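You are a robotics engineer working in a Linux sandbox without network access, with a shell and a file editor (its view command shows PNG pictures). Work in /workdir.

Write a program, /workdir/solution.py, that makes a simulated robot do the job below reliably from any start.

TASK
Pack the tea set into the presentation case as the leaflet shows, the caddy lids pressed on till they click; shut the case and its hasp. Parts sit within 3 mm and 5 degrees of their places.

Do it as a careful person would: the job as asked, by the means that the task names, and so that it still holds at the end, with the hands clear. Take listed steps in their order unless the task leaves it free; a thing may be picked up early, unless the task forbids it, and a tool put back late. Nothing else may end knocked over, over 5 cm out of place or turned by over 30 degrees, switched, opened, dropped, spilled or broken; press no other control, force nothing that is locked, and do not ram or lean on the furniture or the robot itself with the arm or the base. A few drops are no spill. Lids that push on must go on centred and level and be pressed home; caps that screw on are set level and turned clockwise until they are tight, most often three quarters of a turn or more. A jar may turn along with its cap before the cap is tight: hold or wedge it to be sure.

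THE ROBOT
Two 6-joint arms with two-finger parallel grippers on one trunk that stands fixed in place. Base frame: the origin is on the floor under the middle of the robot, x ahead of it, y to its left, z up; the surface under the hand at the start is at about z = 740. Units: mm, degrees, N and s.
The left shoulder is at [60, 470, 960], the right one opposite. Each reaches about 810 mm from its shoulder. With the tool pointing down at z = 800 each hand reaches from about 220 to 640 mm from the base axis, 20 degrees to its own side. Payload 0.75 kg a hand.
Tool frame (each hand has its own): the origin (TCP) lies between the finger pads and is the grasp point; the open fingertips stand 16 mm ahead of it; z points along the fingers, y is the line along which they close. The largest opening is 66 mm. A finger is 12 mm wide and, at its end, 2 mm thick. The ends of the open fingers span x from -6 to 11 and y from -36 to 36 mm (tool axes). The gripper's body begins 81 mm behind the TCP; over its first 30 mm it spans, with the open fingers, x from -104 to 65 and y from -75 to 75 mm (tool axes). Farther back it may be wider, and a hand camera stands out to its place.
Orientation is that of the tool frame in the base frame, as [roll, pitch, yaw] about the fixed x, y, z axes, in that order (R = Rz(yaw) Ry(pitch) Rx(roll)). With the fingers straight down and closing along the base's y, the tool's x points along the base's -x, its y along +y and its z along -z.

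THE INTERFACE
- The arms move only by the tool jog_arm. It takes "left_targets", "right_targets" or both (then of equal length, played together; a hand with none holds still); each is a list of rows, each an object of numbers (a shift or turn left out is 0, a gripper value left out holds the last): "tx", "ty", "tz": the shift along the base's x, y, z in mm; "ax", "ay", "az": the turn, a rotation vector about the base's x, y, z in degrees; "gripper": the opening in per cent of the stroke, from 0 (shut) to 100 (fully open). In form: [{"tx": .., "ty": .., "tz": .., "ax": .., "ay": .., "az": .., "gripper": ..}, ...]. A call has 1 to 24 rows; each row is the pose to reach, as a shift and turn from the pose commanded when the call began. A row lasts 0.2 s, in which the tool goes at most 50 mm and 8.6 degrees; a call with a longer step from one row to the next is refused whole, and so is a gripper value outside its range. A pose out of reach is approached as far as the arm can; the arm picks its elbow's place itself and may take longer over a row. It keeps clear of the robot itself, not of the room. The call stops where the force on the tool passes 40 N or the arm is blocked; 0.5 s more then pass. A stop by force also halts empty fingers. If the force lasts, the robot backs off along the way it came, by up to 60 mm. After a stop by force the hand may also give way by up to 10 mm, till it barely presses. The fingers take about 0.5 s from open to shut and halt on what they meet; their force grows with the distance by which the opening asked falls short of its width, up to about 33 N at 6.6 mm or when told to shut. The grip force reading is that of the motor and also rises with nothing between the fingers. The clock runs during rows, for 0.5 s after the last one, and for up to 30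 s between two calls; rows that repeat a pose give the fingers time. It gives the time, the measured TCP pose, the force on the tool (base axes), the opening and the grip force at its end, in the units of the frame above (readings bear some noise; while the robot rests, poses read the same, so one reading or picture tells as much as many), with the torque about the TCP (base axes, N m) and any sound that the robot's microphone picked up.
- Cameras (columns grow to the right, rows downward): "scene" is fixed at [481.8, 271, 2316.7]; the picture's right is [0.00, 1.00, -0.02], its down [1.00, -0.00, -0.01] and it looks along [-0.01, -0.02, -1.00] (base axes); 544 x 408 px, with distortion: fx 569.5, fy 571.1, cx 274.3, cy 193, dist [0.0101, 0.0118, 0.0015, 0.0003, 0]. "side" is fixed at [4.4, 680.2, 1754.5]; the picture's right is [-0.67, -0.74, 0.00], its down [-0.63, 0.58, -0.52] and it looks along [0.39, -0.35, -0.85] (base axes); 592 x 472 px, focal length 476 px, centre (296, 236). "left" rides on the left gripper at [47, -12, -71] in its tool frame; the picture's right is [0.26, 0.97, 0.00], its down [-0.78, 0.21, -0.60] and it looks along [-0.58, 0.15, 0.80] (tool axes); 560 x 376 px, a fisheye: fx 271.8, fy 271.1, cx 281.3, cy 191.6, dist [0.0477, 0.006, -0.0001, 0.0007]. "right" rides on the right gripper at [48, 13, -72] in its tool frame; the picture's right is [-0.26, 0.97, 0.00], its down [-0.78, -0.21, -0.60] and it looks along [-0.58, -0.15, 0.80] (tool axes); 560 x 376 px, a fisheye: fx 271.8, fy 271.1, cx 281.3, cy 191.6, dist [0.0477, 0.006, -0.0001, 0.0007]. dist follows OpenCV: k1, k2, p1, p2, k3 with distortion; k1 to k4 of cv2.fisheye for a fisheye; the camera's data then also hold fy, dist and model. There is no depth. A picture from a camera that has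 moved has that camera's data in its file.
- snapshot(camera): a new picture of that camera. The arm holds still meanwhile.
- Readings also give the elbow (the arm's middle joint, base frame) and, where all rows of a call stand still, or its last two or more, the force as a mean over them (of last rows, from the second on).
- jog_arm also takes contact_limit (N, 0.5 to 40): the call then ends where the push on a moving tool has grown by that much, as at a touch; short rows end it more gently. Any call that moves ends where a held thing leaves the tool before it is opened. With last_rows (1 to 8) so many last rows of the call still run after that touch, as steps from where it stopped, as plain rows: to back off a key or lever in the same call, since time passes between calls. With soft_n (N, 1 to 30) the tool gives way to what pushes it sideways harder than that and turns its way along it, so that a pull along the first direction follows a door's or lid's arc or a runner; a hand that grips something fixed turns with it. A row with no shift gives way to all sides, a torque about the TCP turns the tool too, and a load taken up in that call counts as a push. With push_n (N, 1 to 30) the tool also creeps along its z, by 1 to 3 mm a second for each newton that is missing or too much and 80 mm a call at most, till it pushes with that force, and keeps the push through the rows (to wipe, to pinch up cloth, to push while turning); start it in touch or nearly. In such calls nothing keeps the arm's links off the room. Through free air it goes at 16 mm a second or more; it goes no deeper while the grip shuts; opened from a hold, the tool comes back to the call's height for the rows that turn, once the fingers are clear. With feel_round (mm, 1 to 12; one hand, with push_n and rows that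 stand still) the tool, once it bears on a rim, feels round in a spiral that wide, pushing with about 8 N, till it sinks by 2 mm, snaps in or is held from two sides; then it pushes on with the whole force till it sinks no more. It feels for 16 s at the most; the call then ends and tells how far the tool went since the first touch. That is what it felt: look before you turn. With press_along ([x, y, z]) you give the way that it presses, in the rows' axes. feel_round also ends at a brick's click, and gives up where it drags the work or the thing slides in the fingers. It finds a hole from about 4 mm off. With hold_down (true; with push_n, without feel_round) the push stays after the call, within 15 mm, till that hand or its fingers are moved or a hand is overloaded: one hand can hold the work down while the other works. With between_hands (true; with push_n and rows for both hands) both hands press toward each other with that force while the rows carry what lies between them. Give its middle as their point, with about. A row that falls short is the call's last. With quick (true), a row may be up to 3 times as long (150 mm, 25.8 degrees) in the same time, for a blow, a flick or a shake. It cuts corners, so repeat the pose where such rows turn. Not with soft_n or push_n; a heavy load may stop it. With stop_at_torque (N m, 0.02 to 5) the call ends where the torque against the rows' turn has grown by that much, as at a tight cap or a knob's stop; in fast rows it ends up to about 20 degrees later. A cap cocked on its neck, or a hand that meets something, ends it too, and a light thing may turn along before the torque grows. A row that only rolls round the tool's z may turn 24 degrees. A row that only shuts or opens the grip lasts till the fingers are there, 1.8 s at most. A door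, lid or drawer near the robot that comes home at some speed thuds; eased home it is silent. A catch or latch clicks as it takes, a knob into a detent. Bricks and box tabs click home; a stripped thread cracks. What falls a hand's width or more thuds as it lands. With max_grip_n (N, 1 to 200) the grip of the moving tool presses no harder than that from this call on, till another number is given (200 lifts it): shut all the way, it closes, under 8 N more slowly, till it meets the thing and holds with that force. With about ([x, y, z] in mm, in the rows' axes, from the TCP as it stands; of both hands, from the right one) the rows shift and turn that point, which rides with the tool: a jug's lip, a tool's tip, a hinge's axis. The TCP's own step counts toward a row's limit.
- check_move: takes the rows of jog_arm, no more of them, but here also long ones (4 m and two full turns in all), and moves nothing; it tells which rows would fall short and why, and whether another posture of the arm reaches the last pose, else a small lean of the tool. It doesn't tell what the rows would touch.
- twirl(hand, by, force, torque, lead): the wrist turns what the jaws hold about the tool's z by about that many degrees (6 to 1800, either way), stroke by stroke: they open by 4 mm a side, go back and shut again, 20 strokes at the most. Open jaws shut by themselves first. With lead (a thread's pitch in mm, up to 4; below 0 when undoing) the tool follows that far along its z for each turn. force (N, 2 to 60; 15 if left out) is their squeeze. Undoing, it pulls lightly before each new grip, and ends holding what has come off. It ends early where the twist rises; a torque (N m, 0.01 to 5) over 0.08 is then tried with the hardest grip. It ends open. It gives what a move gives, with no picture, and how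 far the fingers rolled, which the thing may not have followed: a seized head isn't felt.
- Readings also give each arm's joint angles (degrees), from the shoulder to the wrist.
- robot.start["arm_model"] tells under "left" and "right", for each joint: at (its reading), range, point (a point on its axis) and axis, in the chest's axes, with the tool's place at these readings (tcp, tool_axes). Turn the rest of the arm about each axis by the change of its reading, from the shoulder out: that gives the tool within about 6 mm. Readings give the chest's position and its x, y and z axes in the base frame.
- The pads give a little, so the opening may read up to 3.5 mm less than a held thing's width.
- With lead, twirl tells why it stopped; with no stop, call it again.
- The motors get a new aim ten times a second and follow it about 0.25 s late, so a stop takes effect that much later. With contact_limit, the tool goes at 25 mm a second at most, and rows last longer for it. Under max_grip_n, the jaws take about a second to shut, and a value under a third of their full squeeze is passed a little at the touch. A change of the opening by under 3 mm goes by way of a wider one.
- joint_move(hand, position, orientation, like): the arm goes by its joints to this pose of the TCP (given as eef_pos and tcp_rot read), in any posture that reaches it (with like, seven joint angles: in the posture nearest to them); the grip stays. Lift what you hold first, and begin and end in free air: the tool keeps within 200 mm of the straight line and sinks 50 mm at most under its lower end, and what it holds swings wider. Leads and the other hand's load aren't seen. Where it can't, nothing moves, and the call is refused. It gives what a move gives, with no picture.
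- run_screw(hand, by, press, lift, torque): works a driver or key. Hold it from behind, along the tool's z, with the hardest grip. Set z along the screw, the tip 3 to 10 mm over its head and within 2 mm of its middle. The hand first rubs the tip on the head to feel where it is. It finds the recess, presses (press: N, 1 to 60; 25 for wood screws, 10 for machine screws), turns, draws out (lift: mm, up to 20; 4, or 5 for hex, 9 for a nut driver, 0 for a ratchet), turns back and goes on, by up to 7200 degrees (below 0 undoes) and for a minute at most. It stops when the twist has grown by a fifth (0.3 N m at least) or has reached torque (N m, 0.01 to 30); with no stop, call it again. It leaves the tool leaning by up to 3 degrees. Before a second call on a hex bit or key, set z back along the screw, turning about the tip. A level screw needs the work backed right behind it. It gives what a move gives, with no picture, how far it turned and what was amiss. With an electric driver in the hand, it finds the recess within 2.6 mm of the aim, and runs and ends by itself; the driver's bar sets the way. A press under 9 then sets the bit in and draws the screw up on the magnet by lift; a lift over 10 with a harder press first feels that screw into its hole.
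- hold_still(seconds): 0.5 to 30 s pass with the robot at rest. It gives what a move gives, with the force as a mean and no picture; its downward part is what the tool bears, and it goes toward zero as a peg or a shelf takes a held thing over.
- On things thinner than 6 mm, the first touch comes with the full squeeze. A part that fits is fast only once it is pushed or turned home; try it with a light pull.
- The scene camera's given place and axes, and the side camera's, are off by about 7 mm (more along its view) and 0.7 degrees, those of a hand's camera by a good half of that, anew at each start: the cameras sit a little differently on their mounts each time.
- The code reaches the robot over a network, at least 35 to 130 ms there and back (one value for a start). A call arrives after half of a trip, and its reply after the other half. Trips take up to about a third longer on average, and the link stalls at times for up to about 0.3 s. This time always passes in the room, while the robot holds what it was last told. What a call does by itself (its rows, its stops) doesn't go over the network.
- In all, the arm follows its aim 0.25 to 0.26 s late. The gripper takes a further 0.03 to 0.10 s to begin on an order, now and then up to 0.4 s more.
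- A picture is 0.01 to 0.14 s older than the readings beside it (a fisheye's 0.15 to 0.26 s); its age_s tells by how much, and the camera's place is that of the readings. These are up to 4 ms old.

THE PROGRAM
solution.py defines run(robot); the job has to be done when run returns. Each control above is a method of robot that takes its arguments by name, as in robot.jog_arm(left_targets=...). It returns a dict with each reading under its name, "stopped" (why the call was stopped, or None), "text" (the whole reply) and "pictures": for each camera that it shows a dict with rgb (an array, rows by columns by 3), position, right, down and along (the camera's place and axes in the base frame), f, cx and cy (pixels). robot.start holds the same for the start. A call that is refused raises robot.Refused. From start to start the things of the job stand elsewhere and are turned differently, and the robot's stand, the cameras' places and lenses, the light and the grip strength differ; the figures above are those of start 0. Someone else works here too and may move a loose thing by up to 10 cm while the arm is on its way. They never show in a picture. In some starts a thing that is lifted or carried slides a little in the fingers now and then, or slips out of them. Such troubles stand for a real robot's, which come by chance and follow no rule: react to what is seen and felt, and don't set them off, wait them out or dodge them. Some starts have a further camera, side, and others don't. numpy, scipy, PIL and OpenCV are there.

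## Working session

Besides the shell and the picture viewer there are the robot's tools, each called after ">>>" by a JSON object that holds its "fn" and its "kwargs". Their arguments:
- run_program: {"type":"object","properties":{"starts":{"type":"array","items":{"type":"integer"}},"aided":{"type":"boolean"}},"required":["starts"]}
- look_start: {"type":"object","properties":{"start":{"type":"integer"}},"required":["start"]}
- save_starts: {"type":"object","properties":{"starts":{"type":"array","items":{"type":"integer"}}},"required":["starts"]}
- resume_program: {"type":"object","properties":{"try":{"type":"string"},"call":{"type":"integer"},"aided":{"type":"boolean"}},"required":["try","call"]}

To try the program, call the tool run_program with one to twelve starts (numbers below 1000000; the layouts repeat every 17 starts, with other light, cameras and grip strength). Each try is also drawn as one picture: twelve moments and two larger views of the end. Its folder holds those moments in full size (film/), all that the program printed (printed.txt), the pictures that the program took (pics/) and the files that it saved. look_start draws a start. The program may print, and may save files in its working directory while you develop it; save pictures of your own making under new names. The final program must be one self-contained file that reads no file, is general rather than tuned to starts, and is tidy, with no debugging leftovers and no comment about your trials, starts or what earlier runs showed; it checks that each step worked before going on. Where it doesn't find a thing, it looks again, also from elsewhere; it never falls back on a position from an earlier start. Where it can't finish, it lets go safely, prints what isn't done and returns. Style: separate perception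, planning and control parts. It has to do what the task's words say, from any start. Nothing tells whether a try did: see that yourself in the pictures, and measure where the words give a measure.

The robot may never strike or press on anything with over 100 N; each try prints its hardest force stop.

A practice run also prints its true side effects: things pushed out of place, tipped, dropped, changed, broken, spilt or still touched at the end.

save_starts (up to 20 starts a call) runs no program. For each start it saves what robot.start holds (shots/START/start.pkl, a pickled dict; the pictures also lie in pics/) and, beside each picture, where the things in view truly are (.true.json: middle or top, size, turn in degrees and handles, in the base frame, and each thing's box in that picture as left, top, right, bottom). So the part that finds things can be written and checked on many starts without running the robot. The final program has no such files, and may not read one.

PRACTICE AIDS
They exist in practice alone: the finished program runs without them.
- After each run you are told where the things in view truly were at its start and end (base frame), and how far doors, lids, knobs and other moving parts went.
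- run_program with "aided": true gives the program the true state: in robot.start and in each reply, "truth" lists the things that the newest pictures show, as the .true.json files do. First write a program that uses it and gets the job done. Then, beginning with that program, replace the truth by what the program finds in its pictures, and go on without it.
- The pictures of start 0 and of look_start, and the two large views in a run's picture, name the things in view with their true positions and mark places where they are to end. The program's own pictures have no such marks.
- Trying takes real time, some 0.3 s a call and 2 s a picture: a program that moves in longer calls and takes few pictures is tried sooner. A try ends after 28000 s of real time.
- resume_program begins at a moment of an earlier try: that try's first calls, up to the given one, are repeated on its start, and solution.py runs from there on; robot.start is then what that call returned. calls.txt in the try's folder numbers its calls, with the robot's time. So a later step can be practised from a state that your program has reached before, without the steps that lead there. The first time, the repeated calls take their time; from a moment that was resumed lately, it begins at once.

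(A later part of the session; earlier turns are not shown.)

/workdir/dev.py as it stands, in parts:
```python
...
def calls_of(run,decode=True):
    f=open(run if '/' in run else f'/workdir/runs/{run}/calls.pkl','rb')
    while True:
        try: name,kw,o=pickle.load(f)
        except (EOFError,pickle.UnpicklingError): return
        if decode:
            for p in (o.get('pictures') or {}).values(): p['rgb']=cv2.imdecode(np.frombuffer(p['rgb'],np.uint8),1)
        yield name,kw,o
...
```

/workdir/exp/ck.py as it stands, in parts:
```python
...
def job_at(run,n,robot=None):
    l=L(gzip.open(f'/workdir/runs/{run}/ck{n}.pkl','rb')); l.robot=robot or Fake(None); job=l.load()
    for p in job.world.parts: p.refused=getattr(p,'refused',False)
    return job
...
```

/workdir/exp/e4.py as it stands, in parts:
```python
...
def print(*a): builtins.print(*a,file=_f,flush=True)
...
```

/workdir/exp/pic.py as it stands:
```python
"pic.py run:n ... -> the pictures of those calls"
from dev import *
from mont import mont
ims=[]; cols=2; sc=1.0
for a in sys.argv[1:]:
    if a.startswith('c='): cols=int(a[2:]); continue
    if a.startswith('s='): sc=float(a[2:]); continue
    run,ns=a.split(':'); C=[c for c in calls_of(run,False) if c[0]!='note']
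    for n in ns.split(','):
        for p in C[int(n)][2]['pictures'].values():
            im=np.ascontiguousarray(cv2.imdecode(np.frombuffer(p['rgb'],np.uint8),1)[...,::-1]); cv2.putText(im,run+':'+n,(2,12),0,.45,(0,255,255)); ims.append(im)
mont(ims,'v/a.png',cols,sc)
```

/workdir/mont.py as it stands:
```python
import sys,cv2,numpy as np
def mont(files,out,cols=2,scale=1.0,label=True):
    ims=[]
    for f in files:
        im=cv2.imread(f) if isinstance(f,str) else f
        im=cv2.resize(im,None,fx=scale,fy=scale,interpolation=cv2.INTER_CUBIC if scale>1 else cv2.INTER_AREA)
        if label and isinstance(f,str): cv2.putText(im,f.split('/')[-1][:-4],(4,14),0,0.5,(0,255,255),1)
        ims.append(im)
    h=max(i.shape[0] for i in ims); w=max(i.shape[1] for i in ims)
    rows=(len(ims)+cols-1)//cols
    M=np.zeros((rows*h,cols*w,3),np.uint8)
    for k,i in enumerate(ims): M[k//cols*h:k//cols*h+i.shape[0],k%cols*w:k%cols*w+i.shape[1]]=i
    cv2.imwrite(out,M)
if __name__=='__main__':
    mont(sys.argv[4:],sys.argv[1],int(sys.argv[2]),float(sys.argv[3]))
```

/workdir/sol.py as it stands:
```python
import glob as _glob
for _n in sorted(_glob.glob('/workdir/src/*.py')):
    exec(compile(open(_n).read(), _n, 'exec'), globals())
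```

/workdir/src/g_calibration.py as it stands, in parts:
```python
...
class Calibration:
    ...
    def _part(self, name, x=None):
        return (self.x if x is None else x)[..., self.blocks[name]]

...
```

>>> {"fn": "run_program", "kwargs": {"starts": [70,71,72,75,77,84], "aided": true}}

```text
start 70: the program ran to its end; ended at 300 s after 123 calls; force stops 0; side effects: case lid is still touched; picture: runs/040_start70/film.png
truly, at the start (base frame, mm): presentation case middle [589.0, 68.0, 762.0], turned 10.0 degrees; teapot middle [469.0, 587.0, 765.0], turned -178.0 degrees; infuser middle [483.0, 262.0, 764.0], turned 94.0 degrees; teapot lid middle [292.0, 313.0, 760.0], turned -73.0 degrees; pitcher middle [331.0, 576.0, 765.0], turned -131.0 degrees; tea sieve middle [322.0, 172.0, 749.0], turned 132.0 degrees; red caddy middle [584.0, 303.0, 777.0], turned -26.0 degrees; green caddy middle [293.0, 379.0, 777.0], turned 95.0 degrees; bamboo saucer middle [551.0, -339.0, 755.0], turned 54.0 degrees; flowered cup middle [335.0, -46.0, 757.0], turned -35.0 degrees; bamboo saucer middle [296.0, -313.0, 755.0], turned 132.0 degrees; flowered cup middle [529.0, -445.0, 757.0], turned -9.0 degrees; bamboo saucer middle [514.0, -177.0, 755.0], turned 8.0 degrees; flowered cup middle [330.0, -222.0, 765.0], turned -14.0 degrees; bamboo saucer middle [447.0, -333.0, 755.0], turned 143.0 degrees; flowered cup middle [714.0, -213.0, 757.0], turned 158.0 degrees
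truly, at the end (base frame, mm): presentation case middle [457.0, 232.0, 814.0], turned -2.0 degrees; teapot middle [463.0, 600.0, 765.0], turned 162.0 degrees; infuser middle [449.0, 426.0, 764.0], turned 28.0 degrees; teapot lid middle [265.0, 387.0, 760.0], turned -77.0 degrees; pitcher middle [327.0, 604.0, 765.0], turned -153.0 degrees; tea sieve middle [322.0, 172.0, 749.0], turned 132.0 degrees; red caddy middle [402.0, 444.0, 777.0], turned 143.0 degrees; green caddy middle [271.0, 452.0, 777.0], turned 91.0 degrees; bamboo saucer middle [551.0, -339.0, 755.0], turned 54.0 degrees; flowered cup middle [335.0, -46.0, 757.0], turned -35.0 degrees; bamboo saucer middle [296.0, -313.0, 755.0], turned 132.0 degrees; flowered cup middle [529.0, -445.0, 757.0], turned -9.0 degrees; bamboo saucer middle [514.0, -177.0, 755.0], turned 8.0 degrees; flowered cup middle [330.0, -222.0, 765.0], turned -14.0 degrees; bamboo saucer middle [447.0, -333.0, 755.0], turned 143.0 degrees; flowered cup middle [714.0, -213.0, 757.0], turned 158.0 degrees
turning the case toward the robot: the case cannot be reached as it was seen
turning the case toward the robot: the case cannot be reached as it was seen
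turning the case toward the robot: the case or a board is not in sight
turning the case toward the robot: the case or a board is not in sight
turning the case toward the robot: the case or a board is not in sight
turning the case toward the robot: the case or a board is not in sight
FAILED turning the case toward the robot has failed
Not done: the teapot is not packed; the pitcher is not packed; the infuser is not packed; the sieve is not packed; the teapot lid is not packed; the red caddy is not packed; the green caddy is not packed; the red lid is not packed; the green lid is not packed; the saucer 1 is not packed; the saucer 2 is not packed; the saucer 3 is not packed; the saucer 4 is not packed; the cup 1 is not packed; the cup 2 is not packed; the cup 3 is not packed; the cup 4 is not packed; the scoop is not packed; the lid is not shut; the hasp is not shut.
calls 123 cpu 74 case [604.5  71.9] 9.826907813798467 missing ['infuser']

start 71: the program ran to its end; ended at 786 s after 485 calls; force stops 0; side effects: none; picture: runs/040_start71/film.png
truly, at the start (base frame, mm): presentation case middle [521.0, 20.0, 762.0], turned -90.0 degrees; teapot middle [356.0, 286.0, 773.0], turned -147.0 degrees; infuser middle [598.0, 255.0, 764.0], turned 56.0 degrees; teapot lid middle [506.0, 322.0, 760.0], turned -47.0 degrees; pitcher middle [406.0, 383.0, 773.0], turned 7.0 degrees; tea sieve middle [598.0, 532.0, 749.0], turned 171.0 degrees; red caddy middle [586.0, 393.0, 777.0], turned 163.0 degrees; green caddy middle [318.0, 392.0, 769.0], turned 156.0 degrees; bamboo saucer middle [512.0, -291.0, 755.0], turned -178.0 degrees; flowered cup middle [348.0, -109.0, 757.0], turned 157.0 degrees; bamboo saucer middle [379.0, -334.0, 755.0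], turned 75.0 degrees; flowered cup middle [765.0, -260.0, 757.0], turned 16.0 degrees; bamboo saucer middle [527.0, -199.0, 755.0], turned -45.0 degrees; flowered cup middle [312.0, -240.0, 759.0], turned -35.0 degrees; bamboo saucer middle [638.0, -409.0, 755.0], turned 30.0 degrees; flowered cup middle [535.0, -456.0, 759.0], turned 0.0 degrees
truly, at the end (base frame, mm): presentation case middle [475.0, 10.0, 762.0], turned -93.0 degrees; teapot middle [402.0, 527.0, 765.0], turned 16.0 degrees; infuser middle [598.0, 255.0, 764.0], turned 56.0 degrees; teapot lid middle [506.0, 322.0, 760.0], turned -47.0 degrees; pitcher middle [406.0, 383.0, 773.0], turned 6.0 degrees; tea sieve middle [598.0, 532.0, 749.0], turned 171.0 degrees; red caddy middle [586.0, 393.0, 777.0], turned 163.0 degrees; green caddy middle [318.0, 392.0, 769.0], turned 156.0 degrees; bamboo saucer middle [512.0, -291.0, 755.0], turned -178.0 degrees; flowered cup middle [404.0, -236.0, 765.0], turned 144.0 degrees; bamboo saucer middle [379.0, -334.0, 755.0], turned 75.0 degrees; flowered cup middle [765.0, -260.0, 757.0], turned 16.0 degrees; bamboo saucer middle [527.0, -199.0, 755.0], turned -45.0 degrees; flowered cup middle [312.0, -240.0, 759.0], turned -35.0 degrees; bamboo saucer middle [638.0, -409.0, 755.0], turned 30.0 degrees; flowered cup middle [535.0, -456.0, 759.0], turned 0.0 degrees
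packing the teapot: the teapot does not go into its place
packing the teapot: the teapot does not go into its place
packing the teapot: the teapot cannot be set down as it is held
packing the teapot: the teapot does not go into its place
packing the teapot: the teapot does not go into its place
FAILED packing the teapot has failed
Not done: the teapot is not packed; the pitcher is not packed; the infuser is not packed; the sieve is not packed; the teapot lid is not packed; the red caddy is not packed; the green caddy is not packed; the red lid is not packed; the green lid is not packed; the saucer 1 is not packed; the saucer 2 is not packed; the saucer 3 is not packed; the saucer 4 is not packed; the cup 1 is not packed; the cup 2 is not packed; the cup 3 is not packed; the cup 4 is not packed; the scoop is not packed; the lid is not shut; the hasp is not shut.
calls 485 cpu 94 case [485.3  10. ] -92.76571840164955 missing []

start 72: the program ran to its end; ended at 1199 s after 696 calls; force stops 0; side effects: none; picture: runs/040_start72/film.png
truly, at the start (base frame, mm): presentation case middle [544.0, 14.0, 762.0], turned -87.0 degrees; teapot middle [355.0, 380.0, 773.0], turned 176.0 degrees; infuser middle [329.0, 175.0, 756.0], turned -148.0 degrees; teapot lid middle [659.0, 247.0, 760.0], turned 9.0 degrees; pitcher middle [468.0, 525.0, 765.0], turned -10.0 degrees; tea sieve middle [359.0, 91.0, 749.0], turned -154.0 degrees; red caddy middle [450.0, 220.0, 777.0], turned -176.0 degrees; green caddy middle [448.0, 361.0, 777.0], turned -180.0 degrees; bamboo saucer middle [342.0, -76.0, 747.0], turned 111.0 degrees; flowered cup middle [311.0, -163.0, 759.0], turned -117.0 degrees; bamboo saucer middle [479.0, -321.0, 755.0], turned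 -110.0 degrees; flowered cup middle [699.0, -421.0, 759.0], turned 57.0 degrees; bamboo saucer middle [452.0, -207.0, 755.0], turned 177.0 degrees; flowered cup middle [607.0, -259.0, 765.0], turned 98.0 degrees; bamboo saucer middle [544.0, -474.0, 747.0], turned -44.0 degrees; flowered cup middle [348.0, -295.0, 765.0], turned -81.0 degrees
truly, at the end (base frame, mm): presentation case middle [495.0, 23.0, 762.0], turned -90.0 degrees; teapot middle [549.0, 114.0, 774.0], turned -90.0 degrees; infuser middle [550.0, 112.0, 785.0], turned 70.0 degrees; teapot lid middle [550.0, 112.0, 808.0], turned 79.0 degrees; pitcher middle [551.0, 11.0, 777.0], turned 156.0 degrees; tea sieve middle [550.0, 11.0, 801.0], turned -95.0 degrees; red caddy middle [551.0, -50.0, 781.0], turned 152.0 degrees; green caddy middle [552.0, -101.0, 781.0], turned 126.0 degrees; bamboo saucer middle [474.0, 132.0, 779.0], turned 124.0 degrees; flowered cup middle [472.0, 134.0, 793.0], turned 124.0 degrees; bamboo saucer middle [473.0, -14.0, 779.0], turned -82.0 degrees; flowered cup middle [474.0, -87.0, 793.0], turned 124.0 degrees; bamboo saucer middle [473.0, 59.0, 779.0], turned -33.0 degrees; flowered cup middle [473.0, 60.0, 793.0], turned 104.0 degrees; bamboo saucer middle [473.0, -89.0, 779.0], turned -78.0 degrees; bamboo scoop middle [424.0, 24.0, 782.0], turned -90.0 degrees
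packing the scoop: the scoop has slipped out of the fingers
DONE
calls 696 cpu 160 case [499.8  20.4] -90.09710210617905 missing []

start 75: the program ran to its end; ended at 1226 s after 725 calls; force stops 0; side effects: none; picture: runs/040_start75/film.png
truly, at the start (base frame, mm): presentation case middle [551.0, 23.0, 762.0], turned 21.0 degrees; teapot middle [312.0, 347.0, 773.0], turned -179.0 degrees; infuser middle [295.0, 175.0, 759.0], turned 28.0 degrees; teapot lid middle [301.0, 115.0, 752.0], turned 34.0 degrees; pitcher middle [333.0, 489.0, 769.0], turned 39.0 degrees; tea sieve middle [587.0, 526.0, 749.0], turned -126.0 degrees; red caddy middle [468.0, 358.0, 777.0], turned -55.0 degrees; green caddy middle [537.0, 277.0, 777.0], turned 105.0 degrees; bamboo saucer middle [294.0, -20.0, 747.0], turned -131.0 degrees; flowered cup middle [441.0, -273.0, 765.0], turned 95.0 degrees; bamboo saucer middle [432.0, -180.0, 755.0], turned -5.0 degrees; flowered cup middle [270.0, -354.0, 760.0], turned -131.0 degrees; bamboo saucer middle [716.0, -321.0, 747.0], turned -174.0 degrees; flowered cup middle [531.0, -303.0, 765.0], turned 88.0 degrees; bamboo saucer middle [372.0, -436.0, 754.0], turned 165.0 degrees; flowered cup middle [325.0, -229.0, 765.0], turned -146.0 degrees
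truly, at the end (base frame, mm): presentation case middle [475.0, 14.0, 762.0], turned -88.0 degrees; teapot middle [526.0, 108.0, 774.0], turned -88.0 degrees; infuser middle [528.0, 107.0, 785.0], turned -173.0 degrees; teapot lid middle [528.0, 106.0, 808.0], turned -49.0 degrees; pitcher middle [532.0, 4.0, 777.0], turned -93.0 degrees; tea sieve middle [532.0, 5.0, 801.0], turned -171.0 degrees; red caddy middle [532.0, -56.0, 781.0], turned -85.0 degrees; green caddy middle [536.0, -109.0, 781.0], turned 143.0 degrees; bamboo saucer middle [451.0, 124.0, 779.0], turned -108.0 degrees; flowered cup middle [451.0, 51.0, 793.0], turned 78.0 degrees; bamboo saucer middle [451.0, 51.0, 779.0], turned 122.0 degrees; flowered cup middle [456.0, -97.0, 793.0], turned 29.0 degrees; bamboo saucer middle [454.0, -23.0, 779.0], turned -122.0 degrees; flowered cup middle [454.0, -22.0, 793.0], turned 125.0 degrees; bamboo saucer middle [456.0, -98.0, 779.0], turned -135.0 degrees; flowered cup middle [451.0, 125.0, 793.0], turned -112.0 degrees
DONE
calls 725 cpu 119 case [476.7  17.2] -87.84244219840006 missing []

start 77: the program ran to its end; ended at 1239 s after 736 calls; force stops 0; side effects: none; picture: runs/040_start77/film.png
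truly, at the start (base frame, mm): presentation case middle [471.0, -30.0, 762.0], turned -90.0 degrees; teapot middle [570.0, 477.0, 765.0], turned -144.0 degrees; infuser middle [443.0, 200.0, 764.0], turned -156.0 degrees; teapot lid middle [275.0, 170.0, 756.0], turned -84.0 degrees; pitcher middle [359.0, 422.0, 773.0], turned 174.0 degrees; tea sieve middle [445.0, 327.0, 757.0], turned 31.0 degrees; red caddy middle [550.0, 279.0, 777.0], turned -43.0 degrees; green caddy middle [595.0, 372.0, 777.0], turned -44.0 degrees; bamboo saucer middle [299.0, 91.0, 747.0], turned -158.0 degrees; flowered cup middle [391.0, -499.0, 760.0], turned -42.0 degrees; bamboo saucer middle [334.0, -276.0, 755.0], turned 95.0 degrees; flowered cup middle [305.0, -141.0, 757.0], turned 135.0 degrees; bamboo saucer middle [283.0, -349.0, 753.0], turned 85.0 degrees; flowered cup middle [540.0, -321.0, 765.0], turned -151.0 degrees; bamboo saucer middle [383.0, -378.0, 755.0], turned 16.0 degrees; flowered cup middle [491.0, -526.0, 757.0], turned -1.0 degrees
truly, at the end (base frame, mm): presentation case middle [474.0, -52.0, 762.0], turned -84.0 degrees; teapot middle [518.0, 44.0, 774.0], turned -84.0 degrees; infuser middle [519.0, 42.0, 785.0], turned -179.0 degrees; teapot lid middle [518.0, 42.0, 808.0], turned 59.0 degrees; pitcher middle [529.0, -58.0, 777.0], turned -167.0 degrees; tea sieve middle [529.0, -57.0, 801.0], turned 50.0 degrees; red caddy middle [536.0, -119.0, 781.0], turned -71.0 degrees; green caddy middle [542.0, -171.0, 781.0], turned 25.0 degrees; bamboo saucer middle [441.0, 56.0, 779.0], turned -159.0 degrees; flowered cup middle [457.0, -91.0, 793.0], turned -63.0 degrees; bamboo saucer middle [450.0, -17.0, 779.0], turned 114.0 degrees; flowered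 cup middle [442.0, 57.0, 793.0], turned 84.0 degrees; bamboo saucer middle [462.0, -164.0, 779.0], turned 163.0 degrees; flowered cup middle [450.0, -16.0, 793.0], turned -116.0 degrees; bamboo saucer middle [457.0, -90.0, 779.0], turned 47.0 degrees; flowered cup middle [463.0, -164.0, 793.0], turned 52.0 degrees
packing the green caddy: the green caddy is not seen where it was set down
packing the green caddy: the green caddy is not seen where it was set down
packing the cup 3: the cup is not where it was
DONE
calls 736 cpu 133 case [472.4 -43.1] -84.03812541939166 missing []

start 84: the program ran to its end; ended at 747 s after 235 calls; force stops 0; side effects: none; picture: runs/040_start84/film.png
truly, at the start (base frame, mm): presentation case middle [651.0, -146.0, 762.0], turned -178.0 degrees; teapot middle [281.0, 314.0, 770.0], turned 99.0 degrees; infuser middle [321.0, -68.0, 756.0], turned -50.0 degrees; teapot lid middle [333.0, 217.0, 760.0], turned 6.0 degrees; pitcher middle [511.0, 318.0, 773.0], turned 63.0 degrees; tea sieve middle [329.0, 63.0, 757.0], turned -134.0 degrees; red caddy middle [481.0, 123.0, 777.0], turned 23.0 degrees; green caddy middle [621.0, 17.0, 769.0], turned -68.0 degrees; bamboo saucer middle [325.0, -162.0, 747.0], turned 98.0 degrees; flowered cup middle [548.0, -425.0, 765.0], turned -10.0 degrees; bamboo saucer middle [409.0, -631.0, 751.0], turned 66.0 degrees; flowered cup middle [781.0, -419.0, 757.0], turned -21.0 degrees; bamboo saucer middle [282.0, -528.0, 755.0], turned -49.0 degrees; flowered cup middle [296.0, -341.0, 765.0], turned -86.0 degrees; bamboo saucer middle [408.0, -513.0, 755.0], turned 172.0 degrees; flowered cup middle [529.0, -569.0, 765.0], turned 128.0 degrees
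truly, at the end (base frame, mm): presentation case middle [561.0, -230.0, 762.0], turned -175.0 degrees; teapot middle [281.0, 314.0, 770.0], turned 99.0 degrees; infuser middle [321.0, -68.0, 756.0], turned -50.0 degrees; teapot lid middle [333.0, 217.0, 760.0], turned 6.0 degrees; pitcher middle [511.0, 318.0, 773.0], turned 63.0 degrees; tea sieve middle [329.0, 63.0, 757.0], turned -134.0 degrees; red caddy middle [481.0, 123.0, 777.0], turned 23.0 degrees; green caddy middle [460.0, 223.0, 777.0], turned 4.0 degrees; bamboo saucer middle [325.0, -162.0, 747.0], turned 98.0 degrees; flowered cup middle [547.0, -426.0, 765.0], turned -10.0 degrees; bamboo saucer middle [409.0, -632.0, 751.0], turned 65.0 degrees; flowered cup middle [781.0, -419.0, 757.0], turned -21.0 degrees; bamboo saucer middle [282.0, -529.0, 755.0], turned -49.0 degrees; flowered cup middle [295.0, -342.0, 765.0], turned -86.0 degrees; bamboo saucer middle [407.0, -514.0, 755.0], turned 172.0 degrees; flowered cup middle [529.0, -570.0, 765.0], turned 128.0 degrees
turning the case toward the robot: no way is found to take hold of the case
turning the case toward the robot: no way is found to take hold of the case
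turning the case toward the robot: no way is found to take hold of the case
turning the case toward the robot: no way is found to take hold of the case
FAILED turning the case toward the robot has failed
Not done: the teapot is not packed; the pitcher is not packed; the infuser is not packed; the sieve is not packed; the teapot lid is not packed; the red caddy is not packed; the green caddy is not packed; the red lid is not packed; the green lid is not packed; the saucer 1 is not packed; the saucer 2 is not packed; the saucer 3 is not packed; the saucer 4 is not packed; the cup 1 is not packed; the cup 2 is not packed; the cup 3 is not packed; the cup 4 is not packed; the scoop is not packed; the lid is not shut; the hasp is not shut.
calls 235 cpu 398 case [ 557.6 -239.5] -175.77009924802852 missing []
```

```bash
cd /workdir; sed -n '5,60p' runs/040_start70/log.txt | cut -c1-210; cat src/l_haul.py
```

```text
  stock [('sieve', np.float64(0.68), array([343., 167., 750.]), 0), ('red lid', np.float64(0.46), array([585., 524., 754.]), 24), ('teapot lid', np.float64(0.48), array([312., 308., 760.]), 0), ('pitcher', np.f
  stock [('green caddy', np.float64(0.53), array([308., 376., 777.]), 0)] unsure 0 spots 0 missing ['infuser']
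== checkpoint 74 turning the case toward the robot t 205.1 cpu 56
 way [(613.0, 70.0, 11), (558.0, 61.0, 11), (558.0, 61.0, -13), (558.0, 61.0, -37), (558.0, 61.0, -60), (558.0, 61.0, -84), (510.0, 61.0, -90)] ['red caddy']
   hover #77 red caddy merit 0.69 d [-0.1 -0.6 -0.3  0.   0.  -0.1] tilt 0.0 {'l': '23/24'} 
   hover #79 red caddy merit 0.74 d [ 0.3  0.3 -0.7 -0.   0.   0.1] tilt 0.0 {'l': '22/24'} 
   reached [-0.7  1.  -0.8]
   grip [-1.6  1.3 -1.3] gap 40.6 width 41.93636363636364
   lifted gap 40.6 force 33.0
   put risk 0.09
   held #86 red caddy merit 0.78 d [ 0.5  0.6  0.   0.3 -0.4  0.1] tilt 0.8 {'l': '41/43'} 
   above [-1.3 -0.1 -0.2] stop 0.0
   lowered [-0.7 -0.3  0.3] aim 0.0
   left #91 red caddy merit 0.64 d [-0.8 -0.1 -0.4  0.   0.  -1.8] tilt 0.0 {'l': '46/49'} 
== checkpoint 91 turning the case toward the robot t 240.5 cpu 59
 way [(612.0, 71.0, 11), (558.0, 64.0, 11), (558.0, 64.0, -13), (558.0, 64.0, -37), (558.0, 64.0, -60), (558.0, 64.0, -84), (510.0, 64.0, -90)] []
 haul left 22.599999999999994 [-151.7  -24.5] lean 10 25 0.92
   reached [ 4.4 -3.6 17.5]
!! trouble: the case cannot be reached as it was seen 
   case seen [(86848, 100.0)]
== checkpoint 102 turning the case toward the robot t 265.4 cpu 64
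 way [(602.0, 74.0, 10), (558.0, 64.0, 4), (558.0, 64.0, -20), (558.0, 64.0, -43), (558.0, 64.0, -67), (558.0, 64.0, -90), (494.0, 64.0, -90)] []
 haul left 22.599999999999994 [-151.7  -27.3] lean 0 24 0.92
   reached [ 3.4 -3.2 20.9]
!! trouble: the case cannot be reached as it was seen 
   case seen [(42184, 100.0)]
!! trouble: the case or a board is not in sight 
   case seen [(42152, 100.0)]
!! trouble: the case or a board is not in sight 
   case seen [(42224, 100.0)]
!! trouble: the case or a board is not in sight 
   case seen [(41896, 100.0)]
!! trouble: the case or a board is not in sight 
== checkpoint 120 giving up t 292.8 cpu 71
   case seen [(41976, 100.0)]
   case seen [(42056, 100.0)]
   case seen [(42288, 100.0)]
== checkpoint 123 end t 292.8 cpu 74

# ======================================================================
# Planning: sliding the case round till it faces the robot, where the hands reach all of it
# ======================================================================

FACING_YAW, HANDY_X = -90.0, (462.0, 478.0, 494.0)
PINCH_DEPTH = 5.5


def is_handy(world):
    x, y = world.case[:2, 3]
    return (abs(wrap(heading(world.case[:3, 0]) - FACING_YAW)) < 7.0 and HANDY_X[0] - 20.0 < x < HANDY_X[-1] + 10.0
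            and abs(y - world.middle[1]) < 45.0)


def stranded(rig, case):
    """The parts that the case, at that pose, would keep the hands from."""
    parts = rig.world.parts
    return [part for part in parts if case_clearance(case, part.middle[None])[0] < 130.0
            and not LegPlanner(rig, part, parts, case).can_take()]


def case_clearance(ways, points):
    """The distances of the points from the open case, for each of an array of its poses."""
    own = (points - ways[..., None, :3, 3]) @ ways[..., :3, :3]
    return np.minimum(box_distance(own, *CASE_BOX), box_distance(apply(inverse(lid_pose(LID_OPEN)), own), *LID_BOX))


def cheapest_way(world, stations, costs, detour):
    """Of the case's ways through four stations (x, y, yaw) each, the cheapest; and the parts that are in its way.

    detour is what it costs to move a part.
    """
    ways = table_poses(np.concatenate([np.linspace(stations[:, i], stations[:, i + 1], count, axis=1)
                                       for i, count in enumerate((6, 15, 6))], 1))
    y = world.middle[1]

    def shortfall(rooms, margin):
        return np.maximum(np.minimum(margin, rooms[0, 0] - 2.0) - rooms.min(1), 0.0)

    for T in world.boards:
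        edges = apply(T, board_outline(UP).point) * vec(1, 1, 0) + UP * (TABLE_Z + CASE_TOP / 2)
        costs += (shortfall(case_clearance(ways, edges[np.abs(edges[:, 1] - y) < 290.0]).min(-1), 6.0) / 7.0) ** 2
    if world.leaflet is not None:
        corners = np.vstack([box_points(*CASE_BOX, 3), apply(lid_pose(LID_OPEN), box_points(*LID_BOX, 3))])
        corners = corners @ np.swapaxes(ways[..., :3, :3], -1, -2) + ways[..., None, :3, 3]
        costs += shortfall(leaning_board(world.leaflet).distance(corners).min(-1), 10.0) / 2.0
    blocked = {}
    for part in world.parts:
        if not part.place and abs(part.middle[1] - y) < 360.0:
            points = np.vstack(part.hulls())
            blocked[part] = shortfall(case_clearance(ways, points[::len(points) // 24 | 1]).min(-1), 14.0) > 0.0
            costs += detour * blocked[part]
    best = costs.argmin()
    corners = table_poses(stations[best])
    way = [corners[0]] + [T for a, b in zip(corners, corners[1:]) if norm(difference(a, b)) > 1.0
                          for T in between(a, b, 16.0, 6.0)]
    return np.array(way), [part for part in blocked if blocked[part][best]]


def way_round(world):
    """The way by which the case slides to a free spot, turns there and slides on; and the parts that are in it."""
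    now = np.r_[world.case[:2, 3], heading(world.case[:3, 0])]
    yaw, y = now[2] + wrap(FACING_YAW - now[2]), world.middle[1]
    pivots = [now[:2]] + [(x, y + side) for x in range(446, 600, 16) for side in range(-60, 61, 10)]
    stations = np.array([[now, [*pivot, now[2]], [*pivot, yaw], [x, y, yaw]] for pivot in pivots for x in HANDY_X])
    costs = (np.linalg.norm(np.diff(stations[..., :2], axis=1), axis=-1).sum(1) / 120.0
             + np.maximum(stations[:, 1, 0] - 520.0, 0.0) / 30.0 + np.abs(stations[:, 3, 0] - 470.0) / 25.0)
    return cheapest_way(world, stations, costs, 1.5)


def way_aside(world, part):
    """A free way by which the case slides away from a part."""
    now = np.r_[world.case[:2, 3], heading(world.case[:3, 0])]
    ends = now + disc(80.0, 10.0)
    ends = ends[(ends[:, 0] > HANDY_X[0] - 18.0) & (ends[:, 0] < max(now[0], 560.0))]
    costs = -case_clearance(table_poses(ends), part.middle[None])[:, 0] / 10.0
    return cheapest_way(world, np.stack([now + 0 * ends, ends, ends, ends], 1), costs, 100.0)[0]


def case_pinches():
    """The widths and the tool's poses at which the fingers hold the case between a saucer's well and an outer wall."""
    tip = pose(-vec(PAD_X, 0.0, 16.0))
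    for outward, numbers in ((-90, (1, 2, 3, 4)), (180, (1,)), (0, (4,))):
        out, grasps = bearing(outward), []
        for number in numbers:
            x, y, radius, _ = WELLS['saucer %d' % number]
            inner = vec(x, y, INSERT_TOP - PINCH_DEPTH) + radius * out
            width = np.abs(out[:2]) @ CASE_HALF - inner @ out
            grasps += [pose(inner + out * width / 2, tool_axes(outward + side, lean)) @ tip
                       for side in (90, -90) for lean in range(-40, 41, 10)]
        yield width, np.array(grasps)


class Haul:
    """One pull at the case: the arm, its grasp and the poses through which the case goes."""

    def __init__(self, merit, arm, width, grasp, way):
        self.merit, self.arm, self.width, self.grasp, self.way = merit, arm, width, grasp, way


def plan_haul(rig, way):
    """The pull that safely takes the case farthest along the way."""
    world, hauls = rig.world, []
    fixed = world.furniture() + world.part_solids()
    for arm in rig.arms:
        for width, grasps in case_pinches():
            worst, rolls = np.zeros(len(grasps)), arm.linkage.solve(way[0] @ grasps)[0][:, 5]
            for step, T in enumerate(way):
                base, lid = world.case_solids(T)
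                others = fixed + [lid, rig.parked_hand(rig.other(arm))]
                worst = np.maximum(worst, pose_risks(arm, T @ grasps, width + OPEN_PLAY, [base], others, 10.0))
                rolls, before = arm.linkage.solve(T @ grasps)[0][:, 5], rolls
                worst[np.abs(rolls - before) > 60.0] = np.inf
                if not np.isfinite(worst.min()):
                    break
                if step:
                    merit = step / (len(way) - 1) + 0.3 * (step == len(way) - 1) - 0.05 * worst.min() - 0.35 * (width < 40.0)
                    hauls.append(Haul(merit, arm, width, grasps[worst.argmin()], way[1:step + 1]))
    if not hauls:
        raise Trouble('no way is found to take hold of the case')
    return max(hauls, key=lambda haul: haul.merit)
```

View /workdir/runs/040_start70/film.png

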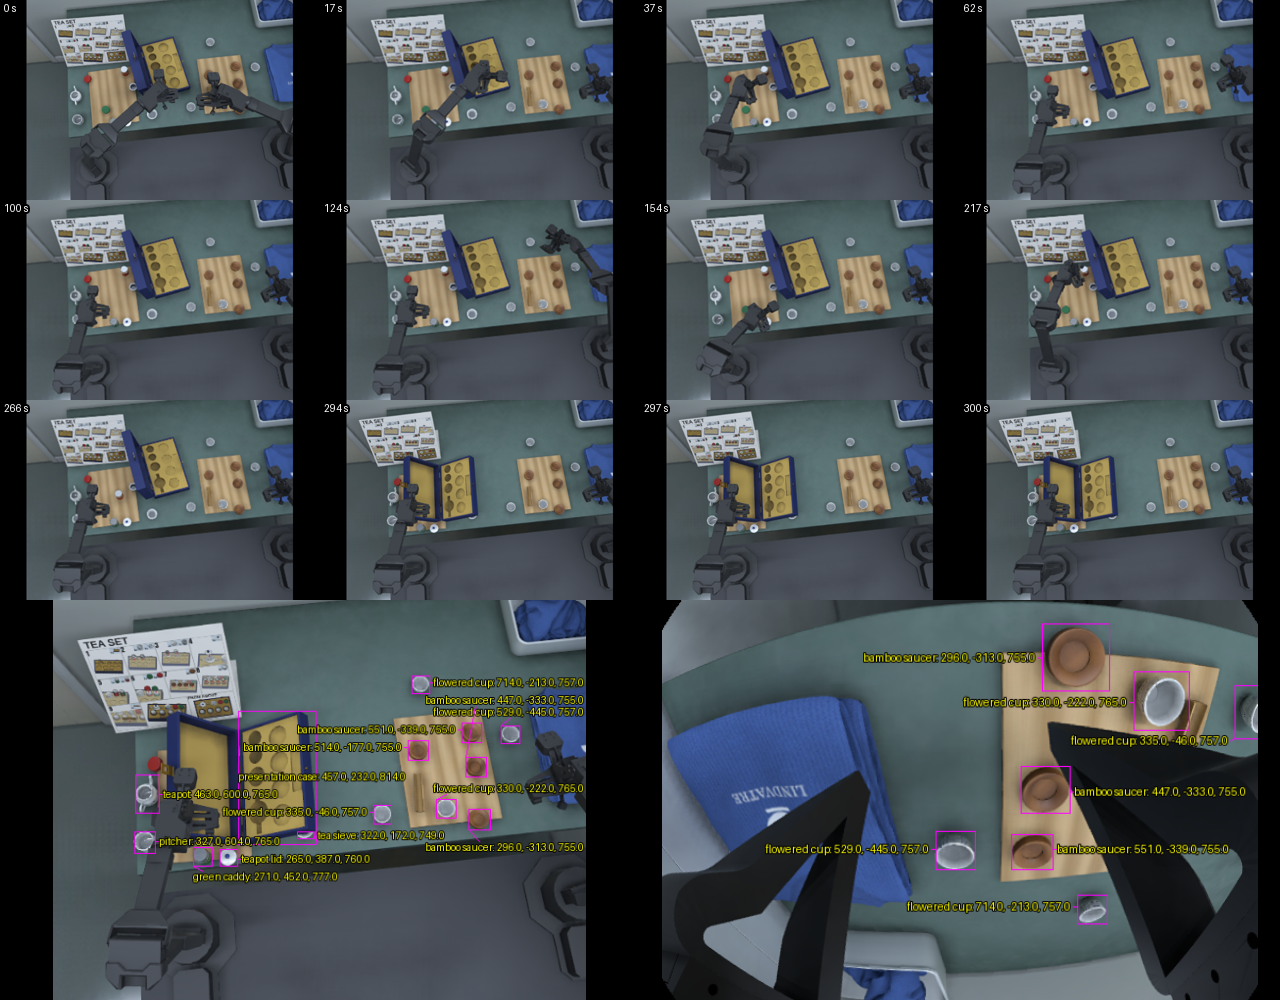

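```bash
cd /workdir; sed -n '1,5p' runs/040_start70/log.txt | cut -c1-900 | sed 's/np.float64//g; s/array//g'; ./py - <<'E'
import sys; sys.path.insert(0,'/workdir/exp')
from ck import *
run='040_start70'
C=[c for c in calls_of(run,False) if c[0]!='note']
for i in range(92,118):
    n,k,o=C[i]
    t=[t for t in o.get('truth') or [] if 'case' in t['name']]
    print(i,n[:4],len(k.get('left_targets',[])),np.array(o.get('left_eef_pos',0)),np.array(o.get('left_joint angles',0)),o.get('left_finger_gap'),np.array(o.get('left_force',0)),t and (t[0]['centre'],t[0]['yaw']))
job=job_at(run,91); c=job.rig.calibration
for k in c.blocks: print(k,c._part(k))
E
./py exp/pic.py c=3 s=0.75 040_start70:94,96,101,105,107,113
```

```text
== checkpoint 0 finding the parts t 0.0 cpu 1
   case seen [(68792, 100.0)]
   case seen [(81920, 100.0)]
  stock [('pitcher', (0.66), ([351., 585., 765.]), 0), ('sieve', (0.55), ([340., 178., 749.]), 0), ('teapot lid', (0.6), ([311., 311., 752.]), 0), ('red lid', (0.61), ([588., 527., 754.]), 19), ('cup', (0.65), ([ 730., -217.,  757.]), 0), ('cup', (0.69), ([ 543., -449.,  757.]), 0), ('green lid', (0.68), ([391., 431., 755.]), 0), ('infuser', (0.57), ([502., 260., 764.]), 0)] unsure 8 spots 10 missing ['pitcher', 'infuser', 'sieve', 'teapot lid', 'green caddy', 'red lid', 'green lid', 'cup', 'cup']
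  stock [('sieve', (0.68), ([343., 167., 750.]), 0), ('red lid', (0.46), ([585., 524., 754.]), 24), ('teapot lid', (0.48), ([312., 308., 760.]), 0), ('pitcher', (0.53), ([348., 582., 765.]), 0), ('cup', (0.65), ([ 542., -448.,  757.]), 0), ('green caddy', (0.51), ([313., 375., 777.]), 0), ('cup', (0.7), ([ 730., -218.,  757.]), 0)] unsure 1 spots 2 missing ['infuser', 'green caddy']
92 jog_ 24 [ 417.1   75.5 1012.5] [ 46.3  34.    0.   49.2   4.   91.9 -30.7] 36.4 [ 1.2 -1.4  3.5] ([589.0, 68.0, 762.0], 10.0)
93 jog_ 8 [453.8  33.8 830. ] [ 46.5  53.7   0.   48.    4.3  73.5 -32.6] 36.4 [-9.9 11.2  1.7] ([589.0, 68.0, 762.0], 10.0)
94 snap 0 0 0 None 0 ([589.0, 68.0, 762.0], 10.0)
95 jog_ 4 [446.9  21.8 792.3] [ 47.7  56.9   0.   49.2   4.7  68.3 -32.2] 36.4 [ 0.3 -0.9  2.9] ([589.0, 68.0, 762.0], 10.0)
96 snap 0 0 0 None 0 ([589.0, 68.0, 762.0], 10.0)
97 jog_ 5 [452.7  14.9 788.2] [ 47.7  58.7   0.   46.5   4.8  67.9 -32. ] 36.4 [-8.1 11.2 17.6] ([592.0, 66.0, 762.0], 11.0)
98 jog_ 2 [452.5  14.7 788.1] [ 47.8  58.7   0.   46.7   4.8  67.7 -32. ] 36.3 [ 5.7 -7.2  1. ] ([592.0, 66.0, 762.0], 11.0)
99 jog_ 1 [451.8  15.3 788.6] [ 47.8  58.7   0.   46.5   4.8  68.1 -32. ] 44.4 [-4.8  5.3  0.1] ([592.0, 66.0, 762.0], 11.0)
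100 jog_ 6 [450.3  26.3 833.6] [ 47.1  52.8   0.   49.3   4.8  71.5 -32.4] 44.4 [ 12.4 -13.4  -3.3] ([592.0, 66.0, 762.0], 11.0)
101 jog_ 23 [311.3 440.9 939.3] [  7.6 -12.3   0.  127.4  -1.4  68.6   3. ] 65.5 [ 0.8 -0.5  2.7] ([588.0, 70.0, 762.0], 9.0)
102 snap 0 0 0 None 0 ([588.0, 70.0, 762.0], 9.0)
103 jog_ 24 [441.   25.1 830.1] [ 49.8  66.5   0.   22.8  -1.3  94.5 -29.1] 36.6 [-7.5  9.2  0.2] ([588.0, 70.0, 762.0], 9.0)
104 jog_ 2 [443.4  22.6 830.9] [ 49.8  66.7   0.   22.2  -1.3  94.  -29.1] 36.6 [ 4.6 -5.2  1.8] ([588.0, 70.0, 762.0], 9.0)
105 snap 0 0 0 None 0 ([588.0, 70.0, 762.0], 9.0)
106 jog_ 4 [448.5  21.9 796.3] [ 49.5  69.7   0.   22.7  -1.3  90.1 -29.3] 36.6 [-5.   3.8  2.3] ([588.0, 70.0, 762.0], 9.0)
107 snap 0 0 0 None 0 ([588.0, 70.0, 762.0], 9.0)
108 jog_ 3 [449.7  20.  799.1] [ 49.5  71.1   0.   19.4  -1.2  91.7 -29.3] 36.6 [ 4.2 -6.5 -1.8] ([588.0, 70.0, 762.0], 9.0)
109 jog_ 3 [449.9  21.2 798.1] [ 49.5  70.9   0.   20.   -1.5  91.5 -29.3] 36.6 [ 4.5 -3.6 -1.9] ([588.0, 70.0, 762.0], 9.0)
110 jog_ 3 [449.5  20.5 798.1] [ 49.6  71.1   0.   19.5  -1.5  91.8 -29.2] 36.6 [ 2.1 -3.2 -2.3] ([588.0, 70.0, 762.0], 9.0)
111 jog_ 3 [449.1  21.2 797.3] [ 49.6  70.6   0.   20.7  -1.5  91.3 -29.2] 36.6 [ 2.9 -2.6 -1.4] ([588.0, 70.0, 762.0], 9.0)
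112 jog_ 5 [451.4  18.5 792.5] [ 49.6  70.6   0.   21.7  -1.5  89.2 -29.2] 36.6 [-8.8  9.6  1. ] ([588.0, 70.0, 762.0], 9.0)
113 jog_ 2 [453.5  16.1 797.9] [ 49.5  71.7   0.   18.3  -1.4  90.8 -29.2] 36.6 [ 3.7 -5.4 -0.9] ([588.0, 70.0, 762.0], 9.0)
114 jog_ 1 [453.5  16.1 797.7] [ 49.5  71.7   0.   18.4  -1.4  90.7 -29.2] 44.7 [ 3.9 -4.1 -1. ] ([588.0, 70.0, 762.0], 9.0)
115 jog_ 7 [451.   19.7 853.8] [ 49.5  69.1   0.   12.9  -1.4  98.7 -29.3] 44.7 [ 1.6 -2.1 -3.3] ([588.0, 70.0, 762.0], 9.0)
116 jog_ 18 [315.2 438.3 943.6] [  8.  -13.3   0.  127.4  -1.2  67.6   2.2] 65.1 [ 9.  -3.4  6.1] ([458.0, 231.0, 813.0], -2.0)
117 snap 0 0 0 None 0 ([458.0, 231.0, 813.0], -2.0)
('left', 'joints') [ 1.  -0.5 -1.8 -1.4 -1.5  2.5]
('left', 'sag') [0.3 0.3 0.1 0. ]
('left', 'stand') [-0.2  1.  11.8  0.  -0.1  0. ]
('left', 'slack') [-0.1 -0.1 -0.1 -0.  -0.1  0.1]
('left', 'mount') [-2.7 -4.2 13.4  0.3  0.4 -0.3]
('right', 'joints') [-2.1  1.  -1.3  4.7 -2.2  0.9]
('right', 'sag') [-0.2 -0.1 -0.1 -0.1]
('right', 'stand') [-0.1 -0.9  1.4  0.1  0.  -0. ]
('right', 'slack') [ 0.  0.  0. -0. -0. -0.]
('right', 'mount') [ 3.1 -0.7  1.9  0.1 -0.2  0.3]
('scene', 'mount') [ 3.3 -6.3 -4.3  0.7  0.1 -0.1]
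case [612.2  71.1  10.8]
left board [467.3 383.7   2.3]
right board [ 481.8 -256.     0.1]
```

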